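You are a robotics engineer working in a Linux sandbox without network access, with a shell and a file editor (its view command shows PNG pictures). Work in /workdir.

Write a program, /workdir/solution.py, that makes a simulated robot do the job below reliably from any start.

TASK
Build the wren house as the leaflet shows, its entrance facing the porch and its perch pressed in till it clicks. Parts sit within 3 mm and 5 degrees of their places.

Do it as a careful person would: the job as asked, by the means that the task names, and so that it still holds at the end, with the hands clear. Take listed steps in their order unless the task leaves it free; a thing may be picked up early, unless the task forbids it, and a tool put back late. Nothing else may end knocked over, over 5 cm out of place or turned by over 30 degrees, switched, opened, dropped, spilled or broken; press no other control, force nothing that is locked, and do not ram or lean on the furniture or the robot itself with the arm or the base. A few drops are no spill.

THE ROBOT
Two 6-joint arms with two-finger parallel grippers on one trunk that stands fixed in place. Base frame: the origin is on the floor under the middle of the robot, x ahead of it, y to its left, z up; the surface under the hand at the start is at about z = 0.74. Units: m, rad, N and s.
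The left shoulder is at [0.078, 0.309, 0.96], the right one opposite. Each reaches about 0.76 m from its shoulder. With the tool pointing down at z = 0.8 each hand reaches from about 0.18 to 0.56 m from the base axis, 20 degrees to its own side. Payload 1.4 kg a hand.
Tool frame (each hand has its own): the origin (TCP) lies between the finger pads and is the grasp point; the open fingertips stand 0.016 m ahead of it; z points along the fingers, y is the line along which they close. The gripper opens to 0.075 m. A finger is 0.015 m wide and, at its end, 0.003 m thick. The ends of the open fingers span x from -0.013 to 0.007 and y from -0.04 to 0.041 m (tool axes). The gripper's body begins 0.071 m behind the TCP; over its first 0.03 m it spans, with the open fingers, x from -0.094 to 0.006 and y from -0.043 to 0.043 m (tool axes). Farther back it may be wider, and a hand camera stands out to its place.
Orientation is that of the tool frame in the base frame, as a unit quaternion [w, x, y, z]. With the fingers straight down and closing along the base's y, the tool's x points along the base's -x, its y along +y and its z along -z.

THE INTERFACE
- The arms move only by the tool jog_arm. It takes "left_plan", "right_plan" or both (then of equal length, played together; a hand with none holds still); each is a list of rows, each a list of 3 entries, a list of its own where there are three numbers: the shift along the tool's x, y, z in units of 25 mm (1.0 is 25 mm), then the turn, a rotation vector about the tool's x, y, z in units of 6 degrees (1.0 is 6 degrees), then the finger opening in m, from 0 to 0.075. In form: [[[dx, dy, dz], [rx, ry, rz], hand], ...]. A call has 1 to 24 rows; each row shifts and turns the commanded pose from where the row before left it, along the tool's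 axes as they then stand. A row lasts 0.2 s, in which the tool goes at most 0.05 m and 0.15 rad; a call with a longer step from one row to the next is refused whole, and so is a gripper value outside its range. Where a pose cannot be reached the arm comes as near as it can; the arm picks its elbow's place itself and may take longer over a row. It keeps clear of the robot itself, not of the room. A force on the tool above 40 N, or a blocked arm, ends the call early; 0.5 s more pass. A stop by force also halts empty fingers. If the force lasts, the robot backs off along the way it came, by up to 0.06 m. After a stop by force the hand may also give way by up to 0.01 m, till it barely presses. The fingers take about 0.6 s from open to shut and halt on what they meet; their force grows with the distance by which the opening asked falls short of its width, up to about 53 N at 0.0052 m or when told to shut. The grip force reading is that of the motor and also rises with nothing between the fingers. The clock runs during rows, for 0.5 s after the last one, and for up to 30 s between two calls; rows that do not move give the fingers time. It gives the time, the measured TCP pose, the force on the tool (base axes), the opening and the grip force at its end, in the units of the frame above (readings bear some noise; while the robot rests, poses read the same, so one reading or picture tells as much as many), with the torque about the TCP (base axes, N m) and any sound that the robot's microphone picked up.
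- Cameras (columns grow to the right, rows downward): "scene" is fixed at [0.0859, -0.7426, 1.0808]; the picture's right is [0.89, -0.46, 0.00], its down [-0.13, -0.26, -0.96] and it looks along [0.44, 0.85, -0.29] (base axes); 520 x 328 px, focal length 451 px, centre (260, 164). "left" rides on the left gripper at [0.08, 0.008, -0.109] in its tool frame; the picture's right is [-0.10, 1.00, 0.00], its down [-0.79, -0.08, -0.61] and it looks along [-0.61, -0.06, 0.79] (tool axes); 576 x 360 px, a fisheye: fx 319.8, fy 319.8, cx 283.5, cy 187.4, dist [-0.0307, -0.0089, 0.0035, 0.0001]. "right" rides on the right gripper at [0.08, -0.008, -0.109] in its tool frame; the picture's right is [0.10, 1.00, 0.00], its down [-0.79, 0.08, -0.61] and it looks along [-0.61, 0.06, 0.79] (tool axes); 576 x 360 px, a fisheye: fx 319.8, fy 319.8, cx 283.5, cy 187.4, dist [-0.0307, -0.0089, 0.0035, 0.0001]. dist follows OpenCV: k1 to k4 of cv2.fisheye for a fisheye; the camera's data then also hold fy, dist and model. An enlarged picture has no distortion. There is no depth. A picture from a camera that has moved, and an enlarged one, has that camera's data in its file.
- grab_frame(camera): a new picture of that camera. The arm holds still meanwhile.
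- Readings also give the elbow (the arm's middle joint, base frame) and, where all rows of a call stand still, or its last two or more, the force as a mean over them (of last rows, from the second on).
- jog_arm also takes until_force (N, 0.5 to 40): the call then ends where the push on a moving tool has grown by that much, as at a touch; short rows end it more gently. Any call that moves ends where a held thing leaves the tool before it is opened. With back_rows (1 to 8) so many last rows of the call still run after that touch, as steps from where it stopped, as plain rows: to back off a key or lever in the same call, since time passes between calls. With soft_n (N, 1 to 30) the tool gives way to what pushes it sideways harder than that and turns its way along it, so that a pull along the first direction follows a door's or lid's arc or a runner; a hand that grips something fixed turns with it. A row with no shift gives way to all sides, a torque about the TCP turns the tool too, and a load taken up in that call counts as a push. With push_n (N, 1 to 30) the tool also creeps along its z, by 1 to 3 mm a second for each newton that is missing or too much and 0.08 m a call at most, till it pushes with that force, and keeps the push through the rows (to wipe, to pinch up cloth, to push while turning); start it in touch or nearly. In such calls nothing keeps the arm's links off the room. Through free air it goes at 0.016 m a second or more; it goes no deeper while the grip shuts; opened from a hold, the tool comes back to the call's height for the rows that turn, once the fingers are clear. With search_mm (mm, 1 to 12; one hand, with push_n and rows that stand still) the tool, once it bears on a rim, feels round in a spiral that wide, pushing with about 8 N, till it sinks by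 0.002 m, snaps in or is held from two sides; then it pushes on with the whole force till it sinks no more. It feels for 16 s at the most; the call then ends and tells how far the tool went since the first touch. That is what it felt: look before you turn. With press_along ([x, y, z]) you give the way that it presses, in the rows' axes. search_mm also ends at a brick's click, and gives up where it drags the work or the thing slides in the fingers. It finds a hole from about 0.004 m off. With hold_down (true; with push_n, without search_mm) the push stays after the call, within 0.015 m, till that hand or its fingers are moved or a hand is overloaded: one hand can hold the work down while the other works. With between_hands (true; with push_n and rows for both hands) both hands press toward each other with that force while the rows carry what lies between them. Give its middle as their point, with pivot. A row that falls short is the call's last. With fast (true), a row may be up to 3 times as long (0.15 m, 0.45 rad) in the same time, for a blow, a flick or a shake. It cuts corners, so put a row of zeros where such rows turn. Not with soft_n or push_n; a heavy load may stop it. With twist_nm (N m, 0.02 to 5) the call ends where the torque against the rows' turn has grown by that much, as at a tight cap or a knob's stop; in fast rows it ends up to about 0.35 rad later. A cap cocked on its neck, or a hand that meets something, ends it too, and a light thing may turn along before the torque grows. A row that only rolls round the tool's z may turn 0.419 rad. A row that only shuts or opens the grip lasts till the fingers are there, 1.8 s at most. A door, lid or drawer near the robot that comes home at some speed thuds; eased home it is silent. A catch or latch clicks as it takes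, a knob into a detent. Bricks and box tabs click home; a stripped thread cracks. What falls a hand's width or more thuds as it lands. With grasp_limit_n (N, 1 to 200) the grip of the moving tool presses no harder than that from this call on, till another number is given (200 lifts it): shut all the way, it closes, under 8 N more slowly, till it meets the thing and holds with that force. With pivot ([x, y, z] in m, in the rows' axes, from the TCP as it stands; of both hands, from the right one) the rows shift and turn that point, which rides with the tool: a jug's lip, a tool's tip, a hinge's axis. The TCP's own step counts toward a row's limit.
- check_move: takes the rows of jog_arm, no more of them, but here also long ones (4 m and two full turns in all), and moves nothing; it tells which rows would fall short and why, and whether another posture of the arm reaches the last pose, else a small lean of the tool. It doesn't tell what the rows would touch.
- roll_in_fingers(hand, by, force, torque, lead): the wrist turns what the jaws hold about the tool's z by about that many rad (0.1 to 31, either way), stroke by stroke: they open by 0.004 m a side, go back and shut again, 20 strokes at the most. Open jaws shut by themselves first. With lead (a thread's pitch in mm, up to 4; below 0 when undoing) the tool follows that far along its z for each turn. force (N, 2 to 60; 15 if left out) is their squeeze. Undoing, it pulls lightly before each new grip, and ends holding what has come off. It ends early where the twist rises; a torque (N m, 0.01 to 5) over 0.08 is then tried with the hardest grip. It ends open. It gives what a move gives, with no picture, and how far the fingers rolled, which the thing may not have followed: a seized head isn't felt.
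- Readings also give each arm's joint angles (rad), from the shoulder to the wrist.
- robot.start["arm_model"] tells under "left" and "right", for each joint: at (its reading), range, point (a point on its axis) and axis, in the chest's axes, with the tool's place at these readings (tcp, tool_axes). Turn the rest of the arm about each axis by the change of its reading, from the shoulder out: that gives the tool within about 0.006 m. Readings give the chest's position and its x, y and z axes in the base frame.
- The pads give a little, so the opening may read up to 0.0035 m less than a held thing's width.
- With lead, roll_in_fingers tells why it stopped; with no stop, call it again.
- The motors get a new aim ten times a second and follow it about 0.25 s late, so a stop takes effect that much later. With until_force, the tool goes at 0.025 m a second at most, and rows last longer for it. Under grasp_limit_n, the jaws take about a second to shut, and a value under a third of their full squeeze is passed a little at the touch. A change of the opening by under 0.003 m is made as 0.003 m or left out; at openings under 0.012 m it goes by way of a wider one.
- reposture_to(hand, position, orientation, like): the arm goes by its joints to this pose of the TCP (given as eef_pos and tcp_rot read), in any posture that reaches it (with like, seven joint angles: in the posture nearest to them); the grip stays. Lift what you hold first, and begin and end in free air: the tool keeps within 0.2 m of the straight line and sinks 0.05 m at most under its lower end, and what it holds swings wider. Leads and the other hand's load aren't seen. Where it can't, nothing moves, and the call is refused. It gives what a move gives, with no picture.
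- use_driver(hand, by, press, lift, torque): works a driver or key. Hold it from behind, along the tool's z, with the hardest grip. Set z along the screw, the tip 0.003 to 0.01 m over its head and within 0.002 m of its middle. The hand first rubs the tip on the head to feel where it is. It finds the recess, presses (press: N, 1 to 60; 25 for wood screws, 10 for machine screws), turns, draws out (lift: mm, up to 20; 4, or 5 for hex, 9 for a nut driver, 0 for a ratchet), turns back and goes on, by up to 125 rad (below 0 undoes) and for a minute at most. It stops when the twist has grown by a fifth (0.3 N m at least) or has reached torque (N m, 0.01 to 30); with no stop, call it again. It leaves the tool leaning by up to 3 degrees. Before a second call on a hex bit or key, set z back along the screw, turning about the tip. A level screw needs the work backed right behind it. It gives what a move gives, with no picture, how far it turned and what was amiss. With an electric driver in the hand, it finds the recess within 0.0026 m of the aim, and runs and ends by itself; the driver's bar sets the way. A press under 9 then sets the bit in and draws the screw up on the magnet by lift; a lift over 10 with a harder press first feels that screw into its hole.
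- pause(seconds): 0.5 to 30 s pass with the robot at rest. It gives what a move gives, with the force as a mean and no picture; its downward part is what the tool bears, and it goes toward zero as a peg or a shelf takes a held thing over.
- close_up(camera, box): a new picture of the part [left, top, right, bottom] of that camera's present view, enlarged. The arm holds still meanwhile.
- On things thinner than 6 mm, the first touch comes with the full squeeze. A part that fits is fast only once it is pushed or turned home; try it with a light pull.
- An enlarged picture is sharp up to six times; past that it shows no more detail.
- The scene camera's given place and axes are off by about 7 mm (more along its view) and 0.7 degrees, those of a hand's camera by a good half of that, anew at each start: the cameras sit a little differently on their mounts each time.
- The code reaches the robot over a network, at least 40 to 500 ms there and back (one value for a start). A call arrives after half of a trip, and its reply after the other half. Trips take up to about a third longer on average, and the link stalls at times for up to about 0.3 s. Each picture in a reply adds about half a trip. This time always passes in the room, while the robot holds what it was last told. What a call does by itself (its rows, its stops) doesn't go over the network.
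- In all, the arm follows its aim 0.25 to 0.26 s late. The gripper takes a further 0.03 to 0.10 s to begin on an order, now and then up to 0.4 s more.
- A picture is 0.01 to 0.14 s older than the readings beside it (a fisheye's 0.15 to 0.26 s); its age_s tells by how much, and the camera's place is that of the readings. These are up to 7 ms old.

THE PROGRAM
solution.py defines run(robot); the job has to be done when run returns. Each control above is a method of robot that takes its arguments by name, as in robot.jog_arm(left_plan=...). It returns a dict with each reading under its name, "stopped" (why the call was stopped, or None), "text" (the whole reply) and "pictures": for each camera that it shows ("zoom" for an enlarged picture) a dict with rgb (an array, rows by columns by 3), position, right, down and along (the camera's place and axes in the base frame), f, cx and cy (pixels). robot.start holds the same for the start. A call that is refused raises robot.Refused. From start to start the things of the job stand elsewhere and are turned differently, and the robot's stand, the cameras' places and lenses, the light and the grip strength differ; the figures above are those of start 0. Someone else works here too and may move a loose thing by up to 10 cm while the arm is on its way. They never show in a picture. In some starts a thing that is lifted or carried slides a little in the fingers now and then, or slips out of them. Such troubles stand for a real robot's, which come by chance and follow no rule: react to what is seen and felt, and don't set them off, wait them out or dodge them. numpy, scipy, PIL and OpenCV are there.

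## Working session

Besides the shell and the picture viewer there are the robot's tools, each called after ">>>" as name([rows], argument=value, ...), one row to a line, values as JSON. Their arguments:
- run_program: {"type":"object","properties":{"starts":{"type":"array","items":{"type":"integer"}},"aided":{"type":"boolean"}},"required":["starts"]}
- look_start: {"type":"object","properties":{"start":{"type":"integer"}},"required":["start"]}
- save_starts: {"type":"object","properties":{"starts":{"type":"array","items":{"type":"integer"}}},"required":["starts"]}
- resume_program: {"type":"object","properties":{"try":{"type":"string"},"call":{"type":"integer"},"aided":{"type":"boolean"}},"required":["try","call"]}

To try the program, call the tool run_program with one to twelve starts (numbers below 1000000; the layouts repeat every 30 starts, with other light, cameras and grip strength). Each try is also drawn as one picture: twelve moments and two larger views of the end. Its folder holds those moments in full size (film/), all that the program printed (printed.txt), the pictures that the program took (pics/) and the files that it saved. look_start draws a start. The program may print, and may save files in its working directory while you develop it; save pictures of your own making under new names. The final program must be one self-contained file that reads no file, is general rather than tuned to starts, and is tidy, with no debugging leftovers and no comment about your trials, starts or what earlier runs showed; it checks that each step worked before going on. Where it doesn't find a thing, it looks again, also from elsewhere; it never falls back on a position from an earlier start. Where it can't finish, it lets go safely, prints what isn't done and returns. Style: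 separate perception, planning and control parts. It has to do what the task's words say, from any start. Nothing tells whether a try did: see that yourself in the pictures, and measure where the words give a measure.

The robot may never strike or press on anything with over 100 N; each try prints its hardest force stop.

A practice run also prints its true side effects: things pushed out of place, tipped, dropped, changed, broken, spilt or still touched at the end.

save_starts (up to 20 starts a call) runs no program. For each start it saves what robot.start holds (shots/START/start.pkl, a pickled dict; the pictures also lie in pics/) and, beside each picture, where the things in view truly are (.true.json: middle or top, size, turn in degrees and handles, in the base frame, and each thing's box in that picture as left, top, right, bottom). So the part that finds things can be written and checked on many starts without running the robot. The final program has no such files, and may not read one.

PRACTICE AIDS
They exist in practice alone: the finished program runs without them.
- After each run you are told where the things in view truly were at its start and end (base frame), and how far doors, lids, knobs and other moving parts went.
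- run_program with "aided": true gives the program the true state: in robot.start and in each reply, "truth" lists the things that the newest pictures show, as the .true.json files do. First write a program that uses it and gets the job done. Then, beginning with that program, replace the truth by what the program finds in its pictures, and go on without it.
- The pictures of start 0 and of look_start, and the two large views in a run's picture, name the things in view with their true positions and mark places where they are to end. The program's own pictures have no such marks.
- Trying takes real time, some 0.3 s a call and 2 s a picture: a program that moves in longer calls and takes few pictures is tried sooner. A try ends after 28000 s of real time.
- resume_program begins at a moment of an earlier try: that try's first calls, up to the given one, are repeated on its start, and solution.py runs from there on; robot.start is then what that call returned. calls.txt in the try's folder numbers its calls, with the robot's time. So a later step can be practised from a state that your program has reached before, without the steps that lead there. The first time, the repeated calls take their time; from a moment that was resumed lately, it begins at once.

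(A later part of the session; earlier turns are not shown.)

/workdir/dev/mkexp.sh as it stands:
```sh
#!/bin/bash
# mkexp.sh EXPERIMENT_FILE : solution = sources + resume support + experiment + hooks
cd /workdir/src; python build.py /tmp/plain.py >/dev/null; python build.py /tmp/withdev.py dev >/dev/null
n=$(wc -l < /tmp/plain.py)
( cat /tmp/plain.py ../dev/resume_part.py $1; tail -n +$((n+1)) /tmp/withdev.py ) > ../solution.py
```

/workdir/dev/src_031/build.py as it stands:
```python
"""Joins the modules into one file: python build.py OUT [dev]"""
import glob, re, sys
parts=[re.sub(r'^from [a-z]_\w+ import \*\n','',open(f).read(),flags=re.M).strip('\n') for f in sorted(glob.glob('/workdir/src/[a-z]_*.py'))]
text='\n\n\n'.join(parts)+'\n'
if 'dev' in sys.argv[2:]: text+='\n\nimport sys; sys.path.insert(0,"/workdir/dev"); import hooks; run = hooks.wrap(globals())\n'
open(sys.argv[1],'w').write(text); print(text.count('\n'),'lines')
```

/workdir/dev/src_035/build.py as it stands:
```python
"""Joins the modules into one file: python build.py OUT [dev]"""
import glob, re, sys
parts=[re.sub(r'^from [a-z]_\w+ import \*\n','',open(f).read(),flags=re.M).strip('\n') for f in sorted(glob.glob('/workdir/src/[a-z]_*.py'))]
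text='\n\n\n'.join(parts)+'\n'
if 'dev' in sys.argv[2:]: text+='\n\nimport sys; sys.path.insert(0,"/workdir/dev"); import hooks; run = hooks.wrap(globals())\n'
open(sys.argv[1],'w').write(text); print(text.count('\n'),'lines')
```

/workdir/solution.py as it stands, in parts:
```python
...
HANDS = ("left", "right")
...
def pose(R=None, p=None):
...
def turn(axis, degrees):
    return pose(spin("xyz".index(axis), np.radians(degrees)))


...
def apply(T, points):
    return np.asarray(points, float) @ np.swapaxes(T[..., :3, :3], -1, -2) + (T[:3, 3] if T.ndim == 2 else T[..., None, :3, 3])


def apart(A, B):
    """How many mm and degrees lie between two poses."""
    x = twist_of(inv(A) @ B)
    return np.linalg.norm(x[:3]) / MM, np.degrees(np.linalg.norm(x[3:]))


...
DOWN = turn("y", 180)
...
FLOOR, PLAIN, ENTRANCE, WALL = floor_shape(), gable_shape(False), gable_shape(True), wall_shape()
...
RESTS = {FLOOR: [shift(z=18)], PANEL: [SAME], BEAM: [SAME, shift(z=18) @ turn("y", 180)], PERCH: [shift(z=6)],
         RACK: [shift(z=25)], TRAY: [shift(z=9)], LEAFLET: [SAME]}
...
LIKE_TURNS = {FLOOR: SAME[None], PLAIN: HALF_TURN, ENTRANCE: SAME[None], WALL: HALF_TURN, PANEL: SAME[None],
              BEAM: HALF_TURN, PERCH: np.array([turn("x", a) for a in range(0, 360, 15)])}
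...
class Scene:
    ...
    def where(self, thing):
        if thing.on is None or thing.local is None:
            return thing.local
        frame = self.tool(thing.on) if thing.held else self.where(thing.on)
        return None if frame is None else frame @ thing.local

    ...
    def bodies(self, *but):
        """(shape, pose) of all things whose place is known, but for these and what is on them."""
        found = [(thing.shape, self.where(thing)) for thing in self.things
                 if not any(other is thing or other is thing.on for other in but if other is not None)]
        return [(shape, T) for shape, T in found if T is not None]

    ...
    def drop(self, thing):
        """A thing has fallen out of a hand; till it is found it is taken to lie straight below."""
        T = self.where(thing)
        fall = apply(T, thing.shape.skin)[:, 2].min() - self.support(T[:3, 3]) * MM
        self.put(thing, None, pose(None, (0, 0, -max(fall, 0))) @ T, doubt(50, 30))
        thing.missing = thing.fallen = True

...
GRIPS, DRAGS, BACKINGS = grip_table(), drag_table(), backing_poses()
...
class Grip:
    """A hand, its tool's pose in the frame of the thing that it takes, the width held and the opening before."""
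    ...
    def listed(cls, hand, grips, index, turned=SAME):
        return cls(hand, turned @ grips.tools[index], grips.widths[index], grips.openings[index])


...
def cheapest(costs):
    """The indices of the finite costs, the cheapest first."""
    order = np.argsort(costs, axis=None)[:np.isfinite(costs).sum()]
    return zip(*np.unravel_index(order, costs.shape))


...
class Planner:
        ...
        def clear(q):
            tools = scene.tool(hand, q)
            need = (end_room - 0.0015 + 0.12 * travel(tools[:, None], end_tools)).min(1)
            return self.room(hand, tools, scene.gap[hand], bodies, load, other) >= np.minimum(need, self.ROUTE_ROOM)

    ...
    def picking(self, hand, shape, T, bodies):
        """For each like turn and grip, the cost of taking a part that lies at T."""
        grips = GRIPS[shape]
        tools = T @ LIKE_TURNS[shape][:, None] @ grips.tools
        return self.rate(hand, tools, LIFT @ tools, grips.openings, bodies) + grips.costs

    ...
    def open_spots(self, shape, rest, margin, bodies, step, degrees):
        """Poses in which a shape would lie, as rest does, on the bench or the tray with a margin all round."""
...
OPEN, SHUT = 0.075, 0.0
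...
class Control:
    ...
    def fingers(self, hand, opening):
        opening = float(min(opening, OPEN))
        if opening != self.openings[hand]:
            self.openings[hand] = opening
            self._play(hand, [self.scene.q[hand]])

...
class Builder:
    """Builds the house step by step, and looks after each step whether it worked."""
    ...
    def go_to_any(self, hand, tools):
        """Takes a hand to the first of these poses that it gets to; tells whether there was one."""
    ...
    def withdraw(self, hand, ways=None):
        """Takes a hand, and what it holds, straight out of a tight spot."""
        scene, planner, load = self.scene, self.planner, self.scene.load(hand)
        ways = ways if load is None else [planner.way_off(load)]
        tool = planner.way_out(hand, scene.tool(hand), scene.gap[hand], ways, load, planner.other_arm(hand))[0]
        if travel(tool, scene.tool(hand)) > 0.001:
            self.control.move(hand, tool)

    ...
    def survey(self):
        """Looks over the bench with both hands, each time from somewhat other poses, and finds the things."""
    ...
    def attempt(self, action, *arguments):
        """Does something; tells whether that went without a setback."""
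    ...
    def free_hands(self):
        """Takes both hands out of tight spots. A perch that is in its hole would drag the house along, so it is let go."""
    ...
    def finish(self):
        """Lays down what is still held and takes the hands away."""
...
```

```bash
cd /workdir/src; cat e_reach.py
```

```text
from b_parts import *

# ======================================================================================================================
# Planning: what an arm can reach and what it would touch
# ======================================================================================================================


class Kinematics:
    """One arm (a yaw, three pitches, a swing and a roll) in closed form, for arrays of poses or of angles."""

    JOINTS = [0, 1, 3, 4, 5, 6]
    SQUARE = np.array([0, 0, np.pi / 2, np.pi / 2, np.pi / 2, 0])
    WORKING = np.array([0, 0.7, 1.3, 1.0, np.pi / 2, 0])
    SOFTNESS = np.radians([0.3, 0.33, 0.38, 5.6, 5.6, 5.6])  # per N m

    def __init__(self, start, hand):
        model = start["arm_model"][hand]
        at, points, axes = (np.array(model[key])[self.JOINTS] for key in ("at", "point", "axis"))
        self.lo, self.hi = np.array(model["range"])[self.JOINTS].T
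        T = pose(None, start["chest position"])
        for i, change in enumerate(self.SQUARE - at):
            R = rot(unit(axes[i]) * change)
            T, points[i], axes[i] = T @ pose(R, points[i] - R @ points[i]), apply(T, points[i]), T[:3, :3] @ axes[i]
        self.sign = np.sign([axes[0, 2], 1, 1, 1, -axes[4, 0], -axes[5, 2]])
        self.base = np.array([points[0, 0], points[0, 1], points[1, 2]])
        self.offset = points[1, 0] - points[0, 0]
        self.upper = points[2, 2] - points[1, 2]
        self.fore = (points[3] - points[2]) * [1, 0, 1]
        self.drop = points[3, 2] - points[4, 2]
        self.tcp = DOWN[:3, :3] @ (apply(T, model["tcp"]) - [points[5, 0], points[5, 1], points[4, 2]]) * [1, 0, 1]

    def links(self, q):
        """The tool's pose; the places of the shoulder, the elbow and the two wrist joints; the links' axes."""
        a = (np.asarray(q) - self.SQUARE) * self.sign
        yaw = spin(2, a[..., 0])
        axes = [yaw @ spin(1, a[..., 1:k].sum(-1)) for k in (2, 3, 4)]
        points = [self.base + self.offset * yaw[..., 0]]
        for R, link in zip(axes, ([0, 0, self.upper], self.fore, [0, 0, -self.drop])):
            points.append(points[-1] + R @ np.asarray(link, float))
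        T = np.zeros(a.shape[:-1] + (4, 4))
        T[..., :3, :3] = axes[2] @ spin(0, -a[..., 4]) @ spin(2, -a[..., 5]) @ DOWN[:3, :3]
        T[..., :3, 3], T[..., 3, 3] = points[-1] + T[..., :3, :3] @ self.tcp, 1
        return T, points, axes

    def forward(self, q):
        return self.links(q)[0]

    def inverse(self, T):
        """The joint angles, and how far the elbow is from straight: below 0 where the pose is out of reach."""
        wrist = T[..., :3, 3] - T[..., :3, :3] @ self.tcp - self.base
        yaw = np.arctan2(wrist[..., 1], wrist[..., 0])
        R = spin(2, -yaw) @ T[..., :3, :3] @ DOWN[:3, :3]
        pitch = np.arctan2(R[..., 0, 2], R[..., 2, 2])
        swing = np.arcsin(np.clip(R[..., 1, 2], -1, 1))
        roll = -np.arctan2(R[..., 1, 0], R[..., 1, 1])
        r = np.hypot(wrist[..., 0], wrist[..., 1]) - self.offset + self.drop * np.sin(pitch)
        z = wrist[..., 2] + self.drop * np.cos(pitch)
        fore = np.linalg.norm(self.fore)
        bend = (r * r + z * z - self.upper ** 2 - fore ** 2) / (2 * self.upper * fore)
        elbow = np.arccos(np.clip(bend, -1, 1))
        shoulder = np.arctan2(r, z) - np.arctan2(fore * np.sin(elbow), self.upper + fore * np.cos(elbow))
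        elbow = elbow - np.arctan2(self.fore[0], self.fore[2])
        q = np.stack([yaw, shoulder, elbow, pitch - shoulder - elbow, swing, roll], -1) * self.sign + self.SQUARE
        return q, 2 * (1 - bend)

    def margin(self, q):
        return np.minimum(q - self.lo, self.hi - q).min(-1)

    def sag(self, q):
        """The torques (N m) of the arm's own weight on its joints, roughly."""
        T, points, axes = self.links(q)
        weights = [(9.8, 1, (points[0] + points[1]) / 2), (10.8, 2, (points[1] + 2 * points[2]) / 3),
                   (3.9, 3, points[3]), (6.9, 4, T[..., :3, 3] + T[..., :3, :3] @ [-0.04, 0, -0.1])]
        hinges = [axes[0][..., 1]] * 3 + [-axes[2][..., 0]]
        torques = np.zeros(np.shape(q))
        for joint, (hinge, point) in enumerate(zip(hinges, points), 1):
            for weight, last, centre in weights:
                if joint <= last:
                    lever = centre - point
                    torques[..., joint] += weight * (lever[..., 0] * hinge[..., 1] - lever[..., 1] * hinge[..., 0])
        return torques * self.sign

    def give(self, q, point, force):
        """The offsets of the joints' commands with which a point, given in the tool's frame, pushes with that force."""
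        places = apply(self.forward(q + 1e-6 * np.eye(7, 6)), [point])[:, 0]
        return self.SOFTNESS * ((places[:6] - places[6]) @ force) / 1e-6

    def spheres(self, q):
        """Centres and radii of spheres round the links from the shoulder to the wrist."""
        _, (shoulder, elbow, knuckle, wrist), (_, fore, drop) = self.links(q)
        centres = [shoulder + (elbow - shoulder) * s for s in (0, 0.25, 0.5, 0.75, 1)]
        centres += [knuckle - fore[..., 0] * s for s in (0.24, 0.18, 0.12, 0.06, 0)]
        centres += [wrist + drop[..., 0] * s for s in (0, 0.065)]
        return np.stack(centres, -2), np.array([50] * 6 + [42] * 4 + [40, 48]) * MM


def hand_spheres():
    """Spheres round the hand: centres with the fingers shut, radii with room to spare, and their finger's side."""
    rows = []
    for side in (-1, 1):
        for z in (16, 12, 6, -2, -12, -24, -36, -48, -61):
            back, thick = (np.interp(-z, -FINGER[:, 0], FINGER[:, k]) for k in (1, 2))
            spare = np.interp(-z, (-6, 60), (1.2, 4))
            for x in np.linspace(back, 6, 2 + int((6 - back) / (10 + 3 * spare))):
                rows += [(x, side * (spare - 1.2), z, spare, side), (x, side * thick, z, spare, side)]
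    rows += [(x, y, -83, 17, 0) for x in (-86, -58, -30, -2) for y in (-38, 0, 38)]
    rows += [(-44, 0, -125, 38, 0), (0, 0, -112, 12, 0), (25, 0, -112, 12, 0), (50, 0, -112, 13, 0), (82, 0, -112, 25, 0)]
    rows = np.array(rows, float)
    return rows[:, :3] * MM, rows[:, 3] * MM, rows[:, 4]


HAND_CENTRES, HAND_RADII, HAND_SIDES = hand_spheres()


def hand_centres(tools, gaps):
    opened = np.multiply.outer(np.broadcast_to(gaps, len(tools)) / 2, np.outer(HAND_SIDES, (0, 1, 0)))
    return apply(tools, HAND_CENTRES + opened)


def clearance(centres, radii, bodies, cap=0.02):
    """For each row of spheres, its least distance to the bodies, a list of (shape, pose), up to cap."""
    radii = np.broadcast_to(radii, centres.shape[1])
    least = np.full(len(centres), cap)
    lo, hi = (centres - radii[:, None]).min(1) - cap, (centres + radii[:, None]).max(1) + cap
    for shape, T in bodies:
        corners = apply(T, np.vstack(shape.corners))
        near = np.flatnonzero(((lo < corners.max(0)) & (hi > corners.min(0))).all(1))
        local = apply(inv(T), centres[near])
        outside = np.linalg.norm(local - np.clip(local, shape.lo, shape.hi), axis=2)
        row, column = np.nonzero(outside < radii + cap)
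        if len(row):
            inside = np.min([(local[row, column] @ p[:, :3].T + p[:, 3]).max(1) for p in shape.solids], axis=0)
            distance = np.where(outside[row, column] > 0, np.maximum(inside, outside[row, column]), inside)
            np.minimum.at(least, near[row], distance - radii[column])
    return least


class Grips:
    """The ways to take a part: the tool's poses in its frame, the widths held, the openings before, and costs.
    Those that cost RESCUE or more are meant for a part that has fallen."""

    RESCUE = 6.0

    def __init__(self, shape, rows):
        tools, widths, openings, costs = (np.array(column) for column in zip(*rows))
        keep = (clearance(hand_centres(tools, (widths + 3) * MM), HAND_RADII, [(shape, SAME)]) > 0) | (shape is FLOOR)
        self.tools, self.widths, self.openings, self.costs = tools[keep], widths[keep] * MM, openings[keep] * MM, costs[keep]


def pinches(x, y, tip, headings, tilts, width, opening, cost=0.0, rest=SAME, best=0):
    """Rows for Grips with the tool from above a thing that lies as rest does, its pads at x, y and its lowest point
    at the height tip. A tilt raises the camera's side, and costs the more the farther it is from the best one."""
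    rows = []
    for heading, tilt in product(headings, tilts):
        T = turn("z", heading) @ DOWN @ turn("y", tilt)
        ends = apply(T, np.array([(6, 0, 16), (-5, 0, 16), (-8.5, 0, 12)]) * MM)
        T[:3, 3] = np.array([x, y, tip]) * MM - np.r_[apply(T, (0, 0, 0.011))[:2], ends[:, 2].min()]
        rows.append((inv(rest) @ T, width, opening, cost + 0.3 * ((tilt - best) / 40) ** 2))
    return rows


def rim_pinches(shape, upright, angles, headings, width):
    """Rows for Grips on the faces of a flat part, from these sides of it; upright puts its faces toward +y and -y."""
    rows = []
    for angle, x in product(angles, (-25, 0, 25)):
        rest = turn("y", angle) @ upright
        top = apply(rest, np.vstack(shape.corners))[:, 2].max() / MM
        rows += pinches(x, 0, top - 20, headings, (-45, -15, 20), width, 30, Grips.RESCUE + abs(x) / 60, rest)
    return rows


def board_grips(shape):
    """By the faces; a gable also by its top peg; when lying flat, by that peg or by the ends of the tab."""
    sides = (0, 180) if shape is ENTRANCE else (0,)
    spots = [(0, 66), (-24, 66), (24, 66)] if shape is WALL else [(0, 99), (-24, 93), (24, 93), (-42, 72), (42, 72)]
    rows = [row for x, tip in spots for row in pinches(x, 0, tip, sides, range(-60, 46, 15), 10, 34, abs(x) / 60)]
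    rows += rim_pinches(shape, shift(z=-45), (90, 180, 270), sides, 10)
    tab = 40 if shape is WALL else 56
    ends = [(-8.5, tab, 0.0), (-11.5, tab, 0.5)]
    if shape is not WALL:
        rows += pinches(0, 0, RIDGE + 1.6, np.add(sides, 90), (-35, -25, -15), 6, 26, 1.2)
        ends += [(RIDGE + 8.5, 6, 0.5)]
    for side, (z, width, cost) in product(sides, ends):
        for tip, more in ((1.6, 0), (4, 1.5)):
            rows += pinches(0, -z, tip, (90, -90), range(-45, 46, 15), width, min(width + 16, 75), Grips.RESCUE + cost + more,
                            RESTS[shape][0] @ turn("z", side))
    return rows


def grip_table():
    tilts, along, across = (-45, -35, -25, -12, 0, 12, 24, 34), (0, 180), (90, -90)
    panel = [row for x in (-22, -4, 8) for row in pinches(x, 0, 10.3, along, tilts, 14, 34, abs(x) / 80)]
    panel += pinches(-9, 0, 10.3, across, tilts[:-1], 60, 75, 0.5)
    panel += rim_pinches(PANEL, turn("x", 90) @ shift(z=-4), (0, 90, 180, 270), along, 8)
    beam = [row for y in (-25, 0, 25) for row in pinches(0, y, 9, [90], tilts, 46, 64, abs(y) / 80)]
    beam += [row for y in (-45, 45) for row in pinches(0, y, 1.6, [90], tilts, 46, 64, Grips.RESCUE, RESTS[BEAM][1])]
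    perch = pinches(-17, 0, -4.4, [180], (26, 32, 37, 45, 52), 12, 26, best=35)
    for x, opening, cost in ((-17, 26, 0.3), (-7, 20, 0.8), (-29, 20, 0.8)):
        perch += pinches(x, 0, -4.4, along, (-40, -20, 0), 12, opening, cost)
    perch += pinches(-13.5, 0, -4.4, across, (-35, -20, 0), 45, 56, 1)
    floor = []
    for x, y, headings, width in ((-65.25, 0, across, 19.5), (65.25, 0, across, 19.5), (0, 62.75, along, 14.5), (0, -77.75, along, 44.5)):
        floor += pinches(x, y, -12, headings, (-35, -20, 0), width, width + 7.5, width / 300, best=35)
    table = {PANEL: panel, BEAM: beam, PERCH: perch, FLOOR: floor, **{shape: board_grips(shape) for shape in BOARDS}}
    return {shape: Grips(shape, rows) for shape, rows in table.items()}


def drag_table():
    """Grips that only set both fingertips on top of a lying part."""
    rests = {PANEL: RESTS[PANEL], BEAM: RESTS[BEAM], **{board: RESTS[board] @ shift(z=-48) for board in BOARDS}}
    tops = {PANEL: 8, BEAM: 18}
    return {shape: Grips(shape, [row for rest in rests[shape] for row in pinches(
        0, 0, tops.get(shape, 10) + 1.5, range(0, 360, 30 if shape in BOARDS else 180), (-45, -25, -5, 15), 44, 44, 0, rest)])
        for shape in rests}


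def finished_house(*but):
    """(shape, pose) of the floor and of all that goes on it but for these shapes, in the floor's frame."""
    return [(FLOOR, SAME)] + [(shape, place) for shape in PLACES if shape not in but for place in PLACES[shape]]


def backing_poses():
    """Tool poses, in the floor's frame, with the shut fingers just behind the plain gable, opposite the perch."""
    tools = np.array([shift(0, 57, PERCH_HEIGHT) @ turn("z", swing) @ turn("x", 90 + slant) @ turn("z", roll) @ shift(z=-16)
                      for swing in (-50, -25, 0, 25, 50) for slant in (20, 32, 44, 56) for roll in range(0, 360, 30)])
    back = shift(y=5) @ tools
    ground = [(WORKTOP, shift(-500, 0, -BENCH - 18))]
    return tools[clearance(hand_centres(back, 0.0), HAND_RADII, finished_house() + ground) > 0]


GRIPS, DRAGS, BACKINGS = grip_table(), drag_table(), backing_poses()
```

```bash
cd /workdir; cat > dev/exp_drag.py <<'EOF'


def run(robot):
    b = Builder(robot); scene = b.scene
    b.survey()
    planned = {}
    drag0 = b.planner.drag
    def drag(part):
        g, path = drag0(part); planned['from'] = scene.where(part); planned['to'] = path[-1]; return g, path
    b.planner.drag = drag
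    def trial(part):
        planned.clear()
        b.attempt(b.drag, part); b.free_hands()
        b.attempt(b.find, part)
        if planned:
            sys.__stdout__.flush()
            a, e, n = planned['from'], planned['to'], scene.where(part)
            print('DRAG', part.shape.name, 'plan %.0f mm %.0f deg' % apart(a, e), 'left %.0f mm %.0f deg' % apart(n, e), 'missing' if part.missing else '')
    for part in scene.parts[5:7]:
        trial(part)
    wall = scene.parts[0]
    for _ in range(3):
        if not wall.held:
            take = np.array([b.planner.picking(h, WALL, scene.where(wall), scene.bodies(wall)) for h in HANDS])
            arm, turned, index = next(cheapest(take))
            b.attempt(b.take, wall, Grip.listed(HANDS[arm], GRIPS[WALL], index, LIKE_TURNS[WALL][turned]))
    hand = wall.on
    b.withdraw(hand)
    spots = b.planner.open_spots(WALL, RESTS[WALL][0], 0.012, scene.bodies(wall), 0.035, 30)
    spots = spots[spots[:, 2, 3] < 0.747]
    for T in spots[np.argsort(np.linalg.norm(spots[:, :2, 3] - [0.33, 0.2], axis=1))]:
        tool = pose(None, apply(T, WALL.middle) + [0, 0, 0.085]) @ DOWN @ turn('x', 15)
        if b.go_to_any(hand, [tool]):
            break
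    b.control.fingers(hand, OPEN); scene.drop(wall)
    b.free_hands(); b.attempt(b.find, wall)
    print('wall at', scene.where(wall)[:3, 3] * 1e3)
    trial(wall)
    b.finish()
EOF
bash dev/mkexp.sh dev/exp_drag.py; sed -i 's/^            sys.__stdout__.flush()$//' solution.py
```

```text
cat: dev/exp_drag.py: No such file or directory
```

>>> run_program(starts=[0,1,5,7], aided=true)

```text
start 0: the program ran to its end; ended at 500 s after 303 calls; force stops 0; side effects: none; picture: runs/037_start0/film.png
truly, at the start (base frame, m): wren house floor middle [0.439, 0.062, 0.749], turned -75.0 degrees; plain gable middle [0.549, 0.353, 0.828], turned -86.0 degrees; entrance gable middle [0.479, 0.347, 0.828], turned -86.0 degrees; wren house wall middle [0.404, 0.341, 0.803], turned -86.0 degrees; roof panel middle [0.501, -0.158, 0.759], turned -87.0 degrees; wren house wall middle [0.334, 0.336, 0.803], turned -86.0 degrees; roof panel middle [0.506, -0.278, 0.759], turned -87.0 degrees; ridge beam middle [0.347, -0.189, 0.758], turned 3.0 degrees; perch middle [0.389, -0.306, 0.755], turned -155.0 degrees; slotted wall board middle [0.439, 0.344, 0.752], turned -86.0 degrees; roof parts board middle [0.448, -0.22, 0.751], turned -87.0 degrees
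truly, at the end (base frame, m): wren house floor middle [0.42, 0.077, 0.749], turned 29.0 degrees; plain gable middle [0.389, 0.134, 0.821], turned 29.0 degrees; entrance gable middle [0.437, 0.047, 0.821], turned 29.0 degrees; wren house wall middle [0.457, 0.114, 0.796], turned 119.0 degrees; roof panel middle [0.458, 0.115, 0.868], turned 29.0 degrees; wren house wall middle [0.369, 0.066, 0.796], turned 119.0 degrees; roof panel middle [0.368, 0.066, 0.868], turned -151.0 degrees; ridge beam middle [0.413, 0.091, 0.892], turned 29.0 degrees; perch middle [0.446, 0.031, 0.794], turned -151.0 degrees; slotted wall board middle [0.439, 0.344, 0.752], turned -86.0 degrees; roof parts board middle [0.449, -0.22, 0.751], turned -87.0 degrees

start 1: the program ran to its end; ended at 443 s after 314 calls; force stops 0; side effects: none; picture: runs/037_start1/film.png
truly, at the start (base frame, m): wren house floor middle [0.454, -0.018, 0.749], turned 101.0 degrees; plain gable middle [0.495, 0.239, 0.828], turned -100.0 degrees; entrance gable middle [0.426, 0.251, 0.828], turned -100.0 degrees; wren house wall middle [0.352, 0.264, 0.803], turned -100.0 degrees; roof panel middle [0.451, -0.229, 0.759], turned -95.0 degrees; wren house wall middle [0.283, 0.277, 0.803], turned -100.0 degrees; roof panel middle [0.481, -0.355, 0.759], turned -116.0 degrees; ridge beam middle [0.295, -0.24, 0.758], turned -5.0 degrees; perch middle [0.347, -0.282, 0.755], turned 144.0 degrees; roof parts board middle [0.391, -0.283, 0.751], turned -95.0 degrees; slotted wall board middle [0.387, 0.258, 0.752], turned -100.0 degrees
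truly, at the end (base frame, m): wren house floor middle [0.335, 0.034, 0.749], turned 150.0 degrees; plain gable middle [0.302, -0.021, 0.821], turned 150.0 degrees; entrance gable middle [0.353, 0.064, 0.821], turned 150.0 degrees; wren house wall middle [0.371, -0.004, 0.796], turned 60.0 degrees; roof panel middle [0.372, -0.004, 0.868], turned -31.0 degrees; roof panel middle [0.284, 0.048, 0.868], turned 149.0 degrees; ridge beam middle [0.328, 0.022, 0.892], turned -30.0 degrees; perch middle [0.363, 0.08, 0.794], turned -30.0 degrees; roof parts board middle [0.391, -0.283, 0.751], turned -95.0 degrees; slotted wall board middle [0.387, 0.258, 0.752], turned -100.0 degrees

start 5: the program ran to its end; ended at 497 s after 287 calls; force stops 0; side effects: none; picture: runs/037_start5/film.png
truly, at the start (base frame, m): wren house floor middle [0.295, 0.151, 0.749], turned 150.0 degrees; plain gable middle [0.452, 0.39, 0.828], turned -90.0 degrees; entrance gable middle [0.382, 0.39, 0.828], turned -90.0 degrees; wren house wall middle [0.307, 0.39, 0.803], turned -90.0 degrees; roof panel middle [0.343, -0.08, 0.759], turned 14.0 degrees; wren house wall middle [0.237, 0.39, 0.803], turned -90.0 degrees; roof panel middle [0.427, -0.259, 0.759], turned -54.0 degrees; ridge beam middle [0.244, -0.138, 0.758], turned 1.0 degrees; perch middle [0.278, -0.278, 0.755], turned 85.0 degrees; roof parts board middle [0.345, -0.17, 0.751], turned -89.0 degrees; slotted wall board middle [0.342, 0.39, 0.752], turned -90.0 degrees; wren house leaflet middle [0.654, 0.194, 0.873], turned -81.0 degrees
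truly, at the end (base frame, m): wren house floor middle [0.326, 0.139, 0.749], turned 45.0 degrees; plain gable middle [0.281, 0.185, 0.821], turned 45.0 degrees; entrance gable middle [0.35, 0.115, 0.821], turned 45.0 degrees; roof panel middle [0.352, 0.186, 0.868], turned 45.0 degrees; wren house wall middle [0.28, 0.114, 0.796], turned 135.0 degrees; roof panel middle [0.279, 0.114, 0.868], turned -135.0 degrees; ridge beam middle [0.316, 0.15, 0.892], turned 45.0 degrees; perch middle [0.364, 0.101, 0.794], turned -136.0 degrees; slotted wall board middle [0.342, 0.39, 0.752], turned -90.0 degrees; roof parts board middle [0.345, -0.17, 0.751], turned -89.0 degrees

start 7: the program ran to its end; ended at 516 s after 305 calls; force stops 0; side effects: none; picture: runs/037_start7/film.png
truly, at the start (base frame, m): wren house floor middle [0.385, 0.09, 0.749], turned 21.0 degrees; plain gable middle [0.449, 0.358, 0.828], turned -103.0 degrees; entrance gable middle [0.381, 0.373, 0.828], turned -103.0 degrees; wren house wall middle [0.308, 0.39, 0.803], turned -103.0 degrees; roof panel middle [0.393, -0.099, 0.759], turned 85.0 degrees; wren house wall middle [0.239, 0.406, 0.803], turned -103.0 degrees; roof panel middle [0.417, -0.268, 0.759], turned 171.0 degrees; ridge beam middle [0.247, -0.146, 0.758], turned -4.0 degrees; perch middle [0.293, -0.081, 0.755], turned 125.0 degrees; roof parts board middle [0.344, -0.188, 0.751], turned -94.0 degrees; slotted wall board middle [0.342, 0.382, 0.752], turned -103.0 degrees; wren house leaflet middle [0.663, 0.069, 0.873], turned -96.0 degrees
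truly, at the end (base frame, m): wren house floor middle [0.39, 0.085, 0.749], turned 43.0 degrees; plain gable middle [0.346, 0.133, 0.821], turned -137.0 degrees; entrance gable middle [0.414, 0.06, 0.821], turned 43.0 degrees; wren house wall middle [0.417, 0.13, 0.796], turned 133.0 degrees; roof panel middle [0.418, 0.131, 0.868], turned 43.0 degrees; wren house wall middle [0.343, 0.063, 0.796], turned 133.0 degrees; roof panel middle [0.342, 0.062, 0.868], turned -137.0 degrees; ridge beam middle [0.38, 0.096, 0.892], turned 43.0 degrees; perch middle [0.426, 0.046, 0.794], turned 43.0 degrees; slotted wall board middle [0.342, 0.382, 0.752], turned -103.0 degrees; roof parts board middle [0.344, -0.188, 0.751], turned -94.0 degrees
```

```bash
cd /workdir; python dev/s.py 037 1 | cut -c1-200 | head -60; sed -i '/sys.__stdout__.flush()/d' dev/exp_drag.py; bash dev/mkexp.sh /workdir/dev/exp_drag.py; tail -12 solution.py
```

```text
037_start0 
 20.0 #16 TAKE floor grip[0 -77.8 4 0 180
 67.3 #27 TAKE plain gable grip[0 0 115 0
 86.7 #37 WATCH right plain gable
 93.8 #41 INSERT
  => depth 13.7 of 14 offsets [0.5 0.5 0.3 0.5 0.8 0.3]
 108.2 #53 CHECK plain gable
  => placed plain gable [0.4 -0.4 0.4 -0.2 -0.1 0.1]
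 108.2 #55 TAKE wall grip[0 0 82 -180 0 0
 140.0 #69 WATCH right wall
 146.2 #73 INSERT
  => depth 14.1 of 14 offsets [-0.5 -0.2 -0.1 -0.5 -0.3 -0.3]
 154.5 #80 CHECK wall
  => placed wall [0.2 0.1 0.2 -0.1 0 -0.2]
 154.5 #82 TAKE wall grip[2.8 0 83 -178.5
 185.9 #97 WATCH right wall
 192.4 #101 INSERT
  => depth 14.5 of 14 offsets [0 -0.3 -0.6 0 -0.3 -0.5]
 200.8 #108 CHECK wall
  => placed wall [-0.2 -0.4 0.2 -0.3 -0.1 0.]
 200.8 #110 TAKE entrance gable grip[-2.8
 227.8 #123 WATCH right entrance gable
 233.8 #127 INSERT
  => depth 14.7 of 14 offsets [-0.3 -0.1 -0.8 -0.3 0 -0.7]
 245.8 #137 CHECK entrance gable
  => placed entrance gable [0 0 0 0.1 -0.1 0.1]
 245.8 #139 TAKE roof panel grip[-4 0 26.
 266.1 #150 WATCH left roof panel
 274.0 #155 INSERT
  => depth 11.7 of 12 offsets [0.2 0.4 -0.2 0.1 0.4 0.3]
 282.1 #161 CHECK roof panel
  => placed roof panel [-0.5 -0.2 1 0 0 0.1]
 282.1 #163 TAKE roof panel grip[15.8 0 2
 313.2 #179 WATCH right roof panel
 321.3 #184 INSERT
  => depth 11.5 of 12 offsets [-0.4 -0.1 0.4 -0.6 -0.1 0.5]
 333.9 #195 CHECK roof panel
  => placed roof panel [-1.8 -0.4 0.9 0 0.2 0.]
 333.9 #197 TAKE ridge beam grip[0 -6.3 2
 361.2 #211 WATCH right ridge beam
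 368.2 #215 INSERT
  => depth 13.5 of 14 offsets [0.3 1.8 -0.6 0.4 1.8 0.5]
 375.5 #221 CHECK ridge beam
  => placed ridge beam [0.3 -0.2 -0.1 0 0.2 0.1]
 375.5 #223 TAKE perch grip[-17 0 11.6 0  laydown
 403.1 #241 TAKE perch grip[-23.6 0 11.4 
 424.7 #255 WATCH left perch
 442.0 #268 PRESS
  => depth -6.4 of 9 offsets [-15.4 2.4 -2.2]
  => depth 8.3 of 9 offsets [-0.7 -0.1 -0.5] <snap>
  => placed perch [0.3 0.2 -1.3 -0.1 0.3 -0.3] | 489.3 #301 WITHDRAW
037_start1 
 19.1 #18 TAKE floor grip[0 62.8 4 0 180 
 56.7 #32 TAKE plain gable grip[2.8 0 116
 80.4 #45 WATCH right plain gable
 86.2 #50 INSERT
  => depth 13.0 of 14 offsets [-0.4 -0.5 1 -0.4 -0.5 0.9]
 92.8 #56 CHECK plain gable
  => placed plain gable [0.3 -0.4 0.1 0.1 0.1 -0.1]
 92.8 #58 TAKE wall grip[2.8 0 83 -178.5 
    for T in spots[np.argsort(np.linalg.norm(spots[:, :2, 3] - [0.33, 0.2], axis=1))]:
        tool = pose(None, apply(T, WALL.middle) + [0, 0, 0.085]) @ DOWN @ turn('x', 15)
        if b.go_to_any(hand, [tool]):
            break
    b.control.fingers(hand, OPEN); scene.drop(wall)
    b.free_hands(); b.attempt(b.find, wall)
    print('wall at', scene.where(wall)[:3, 3] * 1e3)
    trial(wall)
    b.finish()


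import sys; sys.path.insert(0,"/workdir/dev"); import hooks; run = hooks.wrap(globals())
```

>>> run_program(starts=[0,1,5,7], aided=true)

```text
start 0: the program ran to its end; ended at 100 s after 54 calls; force stops 0; side effects: none; picture: runs/038_start0/film.png
truly, at the start (base frame, m): wren house floor middle [0.439, 0.062, 0.749], turned -75.0 degrees; plain gable middle [0.549, 0.353, 0.828], turned -86.0 degrees; entrance gable middle [0.479, 0.347, 0.828], turned -86.0 degrees; wren house wall middle [0.404, 0.341, 0.803], turned -86.0 degrees; roof panel middle [0.501, -0.158, 0.759], turned -87.0 degrees; wren house wall middle [0.334, 0.336, 0.803], turned -86.0 degrees; roof panel middle [0.506, -0.278, 0.759], turned -87.0 degrees; ridge beam middle [0.347, -0.189, 0.758], turned 3.0 degrees; perch middle [0.389, -0.306, 0.755], turned -155.0 degrees; slotted wall board middle [0.439, 0.344, 0.752], turned -86.0 degrees; roof parts board middle [0.448, -0.22, 0.751], turned -87.0 degrees
truly, at the end (base frame, m): wren house floor middle [0.439, 0.062, 0.749], turned -75.0 degrees; plain gable middle [0.549, 0.353, 0.828], turned -86.0 degrees; entrance gable middle [0.479, 0.347, 0.828], turned -86.0 degrees; wren house wall middle [0.404, 0.341, 0.803], turned -86.0 degrees; roof panel middle [0.501, -0.158, 0.759], turned -87.0 degrees; wren house wall middle [0.335, 0.336, 0.803], turned -86.0 degrees; roof panel middle [0.506, -0.278, 0.759], turned -87.0 degrees; ridge beam middle [0.346, -0.188, 0.758], turned 3.0 degrees; perch middle [0.387, -0.304, 0.755], turned 137.0 degrees; slotted wall board middle [0.439, 0.344, 0.752], turned -86.0 degrees; roof parts board middle [0.448, -0.22, 0.751], turned -87.0 degrees
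DRAG roof panel plan 7 mm 5 deg left 7 mm 5 deg 
DRAG ridge beam plan 18 mm 23 deg left 17 mm 23 deg 
wall at [321.  342.1 765.7]
no grip on the wall leads to its place

start 1: the program ran to its end; ended at 116 s after 60 calls; force stops 0; side effects: none; picture: runs/038_start1/film.png
truly, at the start (base frame, m): wren house floor middle [0.454, -0.018, 0.749], turned 101.0 degrees; plain gable middle [0.495, 0.239, 0.828], turned -100.0 degrees; entrance gable middle [0.426, 0.251, 0.828], turned -100.0 degrees; wren house wall middle [0.352, 0.264, 0.803], turned -100.0 degrees; roof panel middle [0.451, -0.229, 0.759], turned -95.0 degrees; wren house wall middle [0.283, 0.277, 0.803], turned -100.0 degrees; roof panel middle [0.481, -0.355, 0.759], turned -116.0 degrees; ridge beam middle [0.295, -0.24, 0.758], turned -5.0 degrees; perch middle [0.347, -0.282, 0.755], turned 144.0 degrees; roof parts board middle [0.391, -0.283, 0.751], turned -95.0 degrees; slotted wall board middle [0.387, 0.258, 0.752], turned -100.0 degrees
truly, at the end (base frame, m): wren house floor middle [0.454, -0.018, 0.749], turned 101.0 degrees; plain gable middle [0.495, 0.239, 0.828], turned -100.0 degrees; entrance gable middle [0.426, 0.251, 0.828], turned -100.0 degrees; wren house wall middle [0.352, 0.264, 0.803], turned -100.0 degrees; roof panel middle [0.422, -0.223, 0.759], turned -95.0 degrees; wren house wall middle [0.306, 0.111, 0.745], turned 175.0 degrees; roof panel middle [0.481, -0.355, 0.759], turned -116.0 degrees; ridge beam middle [0.295, -0.24, 0.758], turned -5.0 degrees; perch middle [0.348, -0.279, 0.755], turned 64.0 degrees; slotted wall board middle [0.387, 0.258, 0.752], turned -100.0 degrees; roof parts board middle [0.391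, -0.283, 0.751], turned -95.0 degrees
DRAG roof panel plan 7 mm 5 deg left 36 mm 5 deg 
DRAG ridge beam plan 9 mm 7 deg left 9 mm 173 deg 
wall at [306.4  77.8 746.2]
DRAG wall plan 12 mm 6 deg left 6 mm 179 deg

start 5: the program ran to its end; ended at 146 s after 68 calls; force stops 0; side effects: none; picture: runs/038_start5/film.png
truly, at the start (base frame, m): wren house floor middle [0.295, 0.151, 0.749], turned 150.0 degrees; plain gable middle [0.452, 0.39, 0.828], turned -90.0 degrees; entrance gable middle [0.382, 0.39, 0.828], turned -90.0 degrees; wren house wall middle [0.307, 0.39, 0.803], turned -90.0 degrees; roof panel middle [0.343, -0.08, 0.759], turned 14.0 degrees; wren house wall middle [0.237, 0.39, 0.803], turned -90.0 degrees; roof panel middle [0.427, -0.259, 0.759], turned -54.0 degrees; ridge beam middle [0.244, -0.138, 0.758], turned 1.0 degrees; perch middle [0.278, -0.278, 0.755], turned 85.0 degrees; roof parts board middle [0.345, -0.17, 0.751], turned -89.0 degrees; slotted wall board middle [0.342, 0.39, 0.752], turned -90.0 degrees; wren house leaflet middle [0.654, 0.194, 0.873], turned -81.0 degrees
truly, at the end (base frame, m): wren house floor middle [0.295, 0.151, 0.749], turned 150.0 degrees; plain gable middle [0.452, 0.39, 0.828], turned -90.0 degrees; entrance gable middle [0.382, 0.39, 0.828], turned -90.0 degrees; wren house wall middle [0.307, 0.39, 0.803], turned -90.0 degrees; roof panel middle [0.343, -0.08, 0.759], turned 14.0 degrees; wren house wall middle [0.473, 0.247, 0.75], turned 178.0 degrees; roof panel middle [0.427, -0.259, 0.759], turned -54.0 degrees; ridge beam middle [0.244, -0.137, 0.758], turned 1.0 degrees; perch middle [0.278, -0.278, 0.755], turned 85.0 degrees; slotted wall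 board middle [0.342, 0.39, 0.752], turned -90.0 degrees; roof parts board middle [0.345, -0.17, 0.751], turned -89.0 degrees
DRAG roof panel plan 7 mm 5 deg left 7 mm 5 deg 
DRAG ridge beam plan 22 mm 2 deg left 22 mm 2 deg 
wall at [480.  207.6 745.1]
DRAG wall plan 21 mm 2 deg left 20 mm 179 deg

start 7: the program ran to its end; ended at 142 s after 68 calls; force stops 0; side effects: none; picture: runs/038_start7/film.png
truly, at the start (base frame, m): wren house floor middle [0.385, 0.09, 0.749], turned 21.0 degrees; plain gable middle [0.449, 0.358, 0.828], turned -103.0 degrees; entrance gable middle [0.381, 0.373, 0.828], turned -103.0 degrees; wren house wall middle [0.308, 0.39, 0.803], turned -103.0 degrees; roof panel middle [0.393, -0.099, 0.759], turned 85.0 degrees; wren house wall middle [0.239, 0.406, 0.803], turned -103.0 degrees; roof panel middle [0.417, -0.268, 0.759], turned 171.0 degrees; ridge beam middle [0.247, -0.146, 0.758], turned -4.0 degrees; perch middle [0.293, -0.081, 0.755], turned 125.0 degrees; roof parts board middle [0.344, -0.188, 0.751], turned -94.0 degrees; slotted wall board middle [0.342, 0.382, 0.752], turned -103.0 degrees; wren house leaflet middle [0.663, 0.069, 0.873], turned -96.0 degrees
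truly, at the end (base frame, m): wren house floor middle [0.385, 0.09, 0.749], turned 21.0 degrees; plain gable middle [0.449, 0.358, 0.828], turned -103.0 degrees; entrance gable middle [0.381, 0.373, 0.828], turned -103.0 degrees; wren house wall middle [0.308, 0.39, 0.803], turned -103.0 degrees; roof panel middle [0.393, -0.099, 0.759], turned 85.0 degrees; wren house wall middle [0.268, 0.237, 0.749], turned 178.0 degrees; roof panel middle [0.417, -0.269, 0.759], turned 171.0 degrees; ridge beam middle [0.246, -0.145, 0.758], turned -4.0 degrees; perch middle [0.292, -0.081, 0.755], turned 125.0 degrees; slotted wall board middle [0.342, 0.382, 0.752], turned -103.0 degrees; roof parts board middle [0.344, -0.188, 0.751], turned -94.0 degrees
DRAG roof panel plan 7 mm 5 deg left 7 mm 5 deg 
DRAG ridge beam plan 18 mm 23 deg left 17 mm 157 deg 
wall at [261.6 202.2 746.4]
DRAG wall plan 14 mm 15 deg left 13 mm 15 deg
```

```bash
cd /workdir; for s in 5 7; do grep -A22 "DRAG ridge beam\|DRAG wall $" runs/038_start$s/log.txt | cut -c1-190 | head -70; echo ======; done; grep -B3 -A25 "FIND wall" runs/038_start0/log.txt | cut -c1-190 | head -60
```

```text
  54.0 #28 DRAG ridge beam
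       r p[ 255.1 -143.4  806. ] lag[-1.2 -3.4 -0.8  0.5 -0.4 -0.5] F[ 1.   0.3 -0.5] gap 44.1   
         v013r sight ridge beam ok 0.99/167 [ 2.4 -0.6  0.2 -0.  -0.3 -0.1] s3
       r p[ 253.  -139.9  790.8] lag[ 0.1 -0.2 -0.5  0.1  0.3  0.3] F[1.1 0.1 0.7] gap 44.1   
         v014r sight ridge beam ok 0.96/149 [ 0.4 -0.2 -0.1 -0.  -0.   0. ] s2
       r p[ 252.7 -140.2  786.5] lag[ 0.5 -0.5 -1.1  0.1  0.1  0.2] F[4.8 0.  8.5] gap 44.1   
       r p[ 252.4 -140.1  786.2] lag[ 0.7 -0.4 -0.8 -0.   0.1 -0. ] F[ 4.9 -0.1  9.8] gap 44.1   
       r p[ 257.2 -127.2  786.5] lag[10.1 -4.6 -0.   1.1  2.1 -0.7] F[-0.8 -0.6  2.9] gap 43.8   
  73.0 #35 WITHDRAW right
       r p[ 263.5 -121.4  802.3] lag[-7.7  5.1  1.9 -1.1 -2.1  0.2] F[ 0.6 -1.  -0.7] gap 44.1   
  74.4 #36 WITHDRAW left
  74.4 #36 WITHDRAW right
       r p[ 263.9 -121.2  806.4] lag[-0.3  0.2 -0.1  0.   0.   0. ] F[ 0.4 -0.9 -0.6] gap 44.1   
  75.7 #37 FIND ridge beam
         v015r sight floor ok 0.99/397 [-0.1 -0.7  0.8 -0.2 -0.1 -0. ] s1
         v015r sight rack ok 0.86/51 [-0. -0.  0.  0.  0.  0.] s0
         v015r sight tray ok 0.92/153 [ 0.3 -0.2  0.2 -0.  -0.  -0. ] s1
         v015r search ridge beam ok 0.98/170 [15.  16.1  0.2 -0.  -0.  -2.3] s-1
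         v016r sight ridge beam ok 0.94/162 [ 0.  -0.   0.1  0.  -0.  -0.1] s0
!! DRAG ridge beam plan 22 mm 2 deg left 22 mm 2 deg 
  75.7 #39 TAKE wall grip[   0.   -0.   82. -180.    0.    0.]
       r p[ 244.2 -411.1 1006.4] lag[ 0.9 -1.5 -1.3  0.5  0.1  0.3] F[ 1.8 -0.2  0.7] gap 44.1   
       l p[ 265.1  344.9 1000.1] lag[ 0.1 -0.4 -0.   0.2 -0.  -0.1] F[ 0.  -0.2 -0. ] gap 34.2   
       l p[247.7 391.5 895.1] lag[-2.2  0.9  0.4 -0.   0.5 -0.1] F[ 0.9  0.8 -0.5] gap 34.2   
         v017l sight rack ok 0.96/649 [-5.   0.3  0.9 -0.3  0.4  0.1] s11
       l p[247.2 389.8 852.4] lag[ 0.6  0.3  0.5 -0.3 -0.2 -0. ] F[-0.2  0.5  0.5] gap 34.2   
         v018l sight rack ok 0.98/514 [-0.9 -0.  -0.7 -0.1  0.1 -0.1] s3
       l p[246.6 388.8 848. ] lag[ 1.2  0.6 -0.3  0.2 -0.1 -0.1] F[0.  0.4 0.7] gap 34.2   
       l p[246.6 388.9 847.2] lag[ 1.2  0.6  0.6 -0.3  0.2 -0.2] F[-0.6 -1.1 -0.4] gap 34.2   
       l p[249.  390.8 848.6] lag[-0.8 -1.8 -0.9  0.2 -0.1  0.2] F[ 0.3  0.  -0.6] gap 34.2   
       l p[248.3 391.1 848.1] lag[-1.1 -1.  -0.4  0.1 -0.1 -0.2] F[ 0.5  0.5 -0.5] gap 34.2   
       l p[248.3 391.1 848.1] lag[-0.  -0.   0.1  0.  -0.  -0. ] F[ 0.3  0.1 -0. ] gap 9.0   
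  98.3 #50 WITHDRAW left
       l p[247.2 390.2 884.1] lag[ 1.1  1.3  0.   0.   0.  -0.1] F[ 1.1  0.3 -1.7] gap 9.0   
       l p[478.  222.7 837.8] lag[ 5.7  5.2 -9.4  0.2  0.5 -2.2] F[-2.9  0.6  3.2] gap 9.0   
       l p[478.2 219.9 836.3] lag[ 5.5  2.9 -7.2 -0.   0.9 -0.5] F[ 0.   4.7 16.7] gap 9.0   
       l p[484.  216.4 827.6] lag[-5.9 -1.2  9.2  0.4 -0.9  0.6] F[0.2 1.1 3.5] gap 75.0   
 110.2 #54 WITHDRAW left
       l p[486.1 228.5 872.3] lag[-2.  -0.1  1.7 -0.   0.1  0.2] F[ 2.2 -0.7 -0.3] gap 75.0   
 112.2 #55 WITHDRAW right
 112.2 #55 FIND wall
         v019l sight rack ok 0.94/107 [-0.8  1.1  0.1  0.2 -0.  -0. ] s2
======
  51.2 #28 DRAG ridge beam
       r p[ 423.6 -271.6  810. ] lag[-0.1 -0.  -0.2  0.  -0.1 -0. ] F[ 0.5  0.  -0.7] gap 43.9   
       r p[ 253.9 -150.3  804.4] lag[-0.3 -2.5  0.9  0.3  0.3 -0.1] F[ 1.1 -0.6 -0.8] gap 43.9   
       r p[ 253.9 -150.3  804.4] lag[ 0.  0.  0. -0.  0.  0.] F[ 1.3  0.4 -0.4] gap 43.9   
         v013r sight ridge beam ok 0.89/148 [-0.2  1.3  0.6  0.1  0.   0.1] s1
       r p[ 253.3 -146.9  790.3] lag[ 0.4  0.4  0.2 -0.1 -0.3 -0.1] F[ 0.3 -0.1  0.8] gap 43.9   
         v014r sight ridge beam ok 0.91/145 [-0.5  0.3 -0.   0.   0.1 -0.1] s2
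       r p[ 254.1 -147.1  786.3] lag[-0.2  0.1 -1.   0.1  0.  -0. ] F[-1.3 -0.7  4.7] gap 43.9   
       r p[ 251.2 -132.2  787.1] lag[ 5.3 -3.  -1.9  0.7  1.  -0.5] F[ 0.7 -0.3  0.3] gap 43.9   
  73.4 #36 WITHDRAW right
       r p[ 253.9 -129.   805.3] lag[-4.   1.8  0.7 -0.5 -0.8  0.1] F[ 0.1  0.  -0.8] gap 43.9   
  74.8 #37 WITHDRAW left
  74.8 #37 WITHDRAW right
  74.8 #37 FIND ridge beam
         v015r sight floor ok 1.00/134 [ 0.8  0.5  0.9  0.1 -0.1 -0. ] s1
         v015r sight rack ok 0.96/51 [ 0.1 -0.7 -0.1  0.  -0.   0.1] s1
         v015r sight tray ok 0.94/169 [ 0.4 -0.5 -0.2 -0.   0.  -0.1] s1
         v015r search ridge beam ok 1.00/148 [ -7.3 -15.9   0.3   0.1  -0.  156.8] s-1
         v016r sight ridge beam ok 0.99/147 [ 0.2  0.1  0.2 -0.  -0.   0. ] s1
!! DRAG ridge beam plan 18 mm 23 deg left 17 mm 157 deg 
  74.8 #39 TAKE wall grip[   0.   -0.   82. -180.    0.    0.]
       r p[ 242.3 -411.9 1004.2] lag[ 2.9 -2.3  0.9 -0.1  0.4  0.6] F[ 0.8 -0.8 -1.1] gap 43.9   
       l p[ 244.8  341.4 1000.1] lag[-0.2 -0.4  0.1  0.3 -0.1  0.3] F[-0.9 -0.3 -0.7] gap 34.2   
       l p[232.1 407.3 894.8] lag[-1.2  0.4  0.7 -0.3 -0.1  0.2] F[ 0.  -0.4  0.3] gap 34.2   
         v017l sight rack ok 0.96/639 [-3.7 -1.4  0.3 -0.2  0.3  0.2] s7
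       l p[230.1 408.6 852.5] lag[-1.7  1.1  0.3 -0.2  0.1 -0.2] F[-0.6 -0.1  0.3] gap 34.2   
         v018l sight rack ok 0.95/490 [-0.5 -0.3  0.4 -0.1  0.2 -0. ] s2
       l p[229.5 407.6 846.7] lag[-0.6  1.4  1.  -0.2  0.  -0.3] F[-0.3  0.3  0.5] gap 34.2   
       l p[230.  405.2 847.5] lag[ 1.6  0.5  0.2  0.2  0.3 -0.1] F[ 0.1  0.4 -0.7] gap 34.2   
       l p[230.2 406.2 847.7] lag[ 0.5  0.5  0.  -0.  -0.1  0. ] F[-1.7 -0.5 -0.9] gap 34.2   
       l p[230.5 406.5 847.8] lag[-0.4 -0.3 -0.  -0.2 -0.2  0.2] F[-1.4 -0.5 -0.1] gap 9.1   
  95.2 #49 WITHDRAW left
       l p[232.4 408.2 882.8] lag[-1.8 -1.4  1.   0.2 -0.3 -0. ] F[ 0.  -0.2 -2.3] gap 9.1   
       l p[264.9 215.7 833.2] lag[ 1.9 -0.3 -3.2 -0.1  0.1 -0.1] F[ 2.1  2.9 11.8] gap 9.1   
       l p[264.9 215.4 833.7] lag[ 0.  -0.4 -0.4  0.1  0.1 -0. ] F[-0.2  0.4  0.4] gap 75.0   
 103.8 #52 WITHDRAW left
       l p[263.8 226.  878.2] lag[ 1.  -1.3  2.3  0.2 -0.   0.4] F[ 0.3 -0.6 -1.3] gap 75.0   
 105.6 #53 WITHDRAW right
 105.6 #53 FIND wall
         v019l sight floor ok 0.99/381 [-0.4 -0.3 -0.2 -0.1  0.2  0.1] s2
         v019l sight rack ok 0.98/303 [-0.2  0.2  0.2  0.1  0.  -0.1] s1
         v019l sight tray ok 0.75/126 [ 0.2  0.3  0.6 -0.1 -0.   0. ] s2
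======
  92.8 #49 WITHDRAW left
       l p[321.2 343.4 907.4] lag[-0.2 -0.7 -0.  -0.1  0.   0. ] F[-0.3  0.  -0.9] gap 75.0   
  94.4 #50 WITHDRAW right
  94.4 #50 FIND wall
         v019l sight rack ok 0.98/540 [-1.3  0.1  0.5  0.   0.1  0.2] s4
         v019l search wall ok 1.00/113 [  0.1   0.6 -13.4  -0.2  -0.1  -0.3] s-1
         v020l sight wall ok 0.99/113 [-0.1 -0.2  0.  -0.1 -0.   0.1] s1
!! wall at [321.  342.1 765.7]
  94.4 #52 DRAG wall
!! no grip on the wall leads to its place
  94.4 #52 WITHDRAW left
  94.4 #52 WITHDRAW right
  94.4 #52 FIND wall
         v021l sight rack ok 0.98/539 [ 0.  -0.1  0.1 -0.  -0.   0. ] s0
         v021l search wall ok 1.00/113 [ 0.1  0.2  0.   0.1  0.  -0.1] s-1
         v022l sight wall ok 1.00/114 [-0.1 -0.2 -0.  -0.1 -0.   0.1] s2
  94.4 #54 FINISH 
  94.4 #54 WITHDRAW left
  94.4 #54 WITHDRAW right
       l p[ 243.8  408.4 1005.6] lag[ 1.  -1.8 -0.2  0.2 -0.5 -0.1] F[-0.2 -1.1 -1. ] gap 75.0   
errors {'left': array([-0.9, -0.3,  0.1,  2.6,  1.2,  2.2,  0. ,  0. ,  0.1,  1. ,  1. ,  0. ]), 'right': array([ 0.8, -0.1,  0.1,  0.2,  0.2, -0. ,  0. ,  0. , -0. ,  0.9,  1. ,  0. ])} cpu
```

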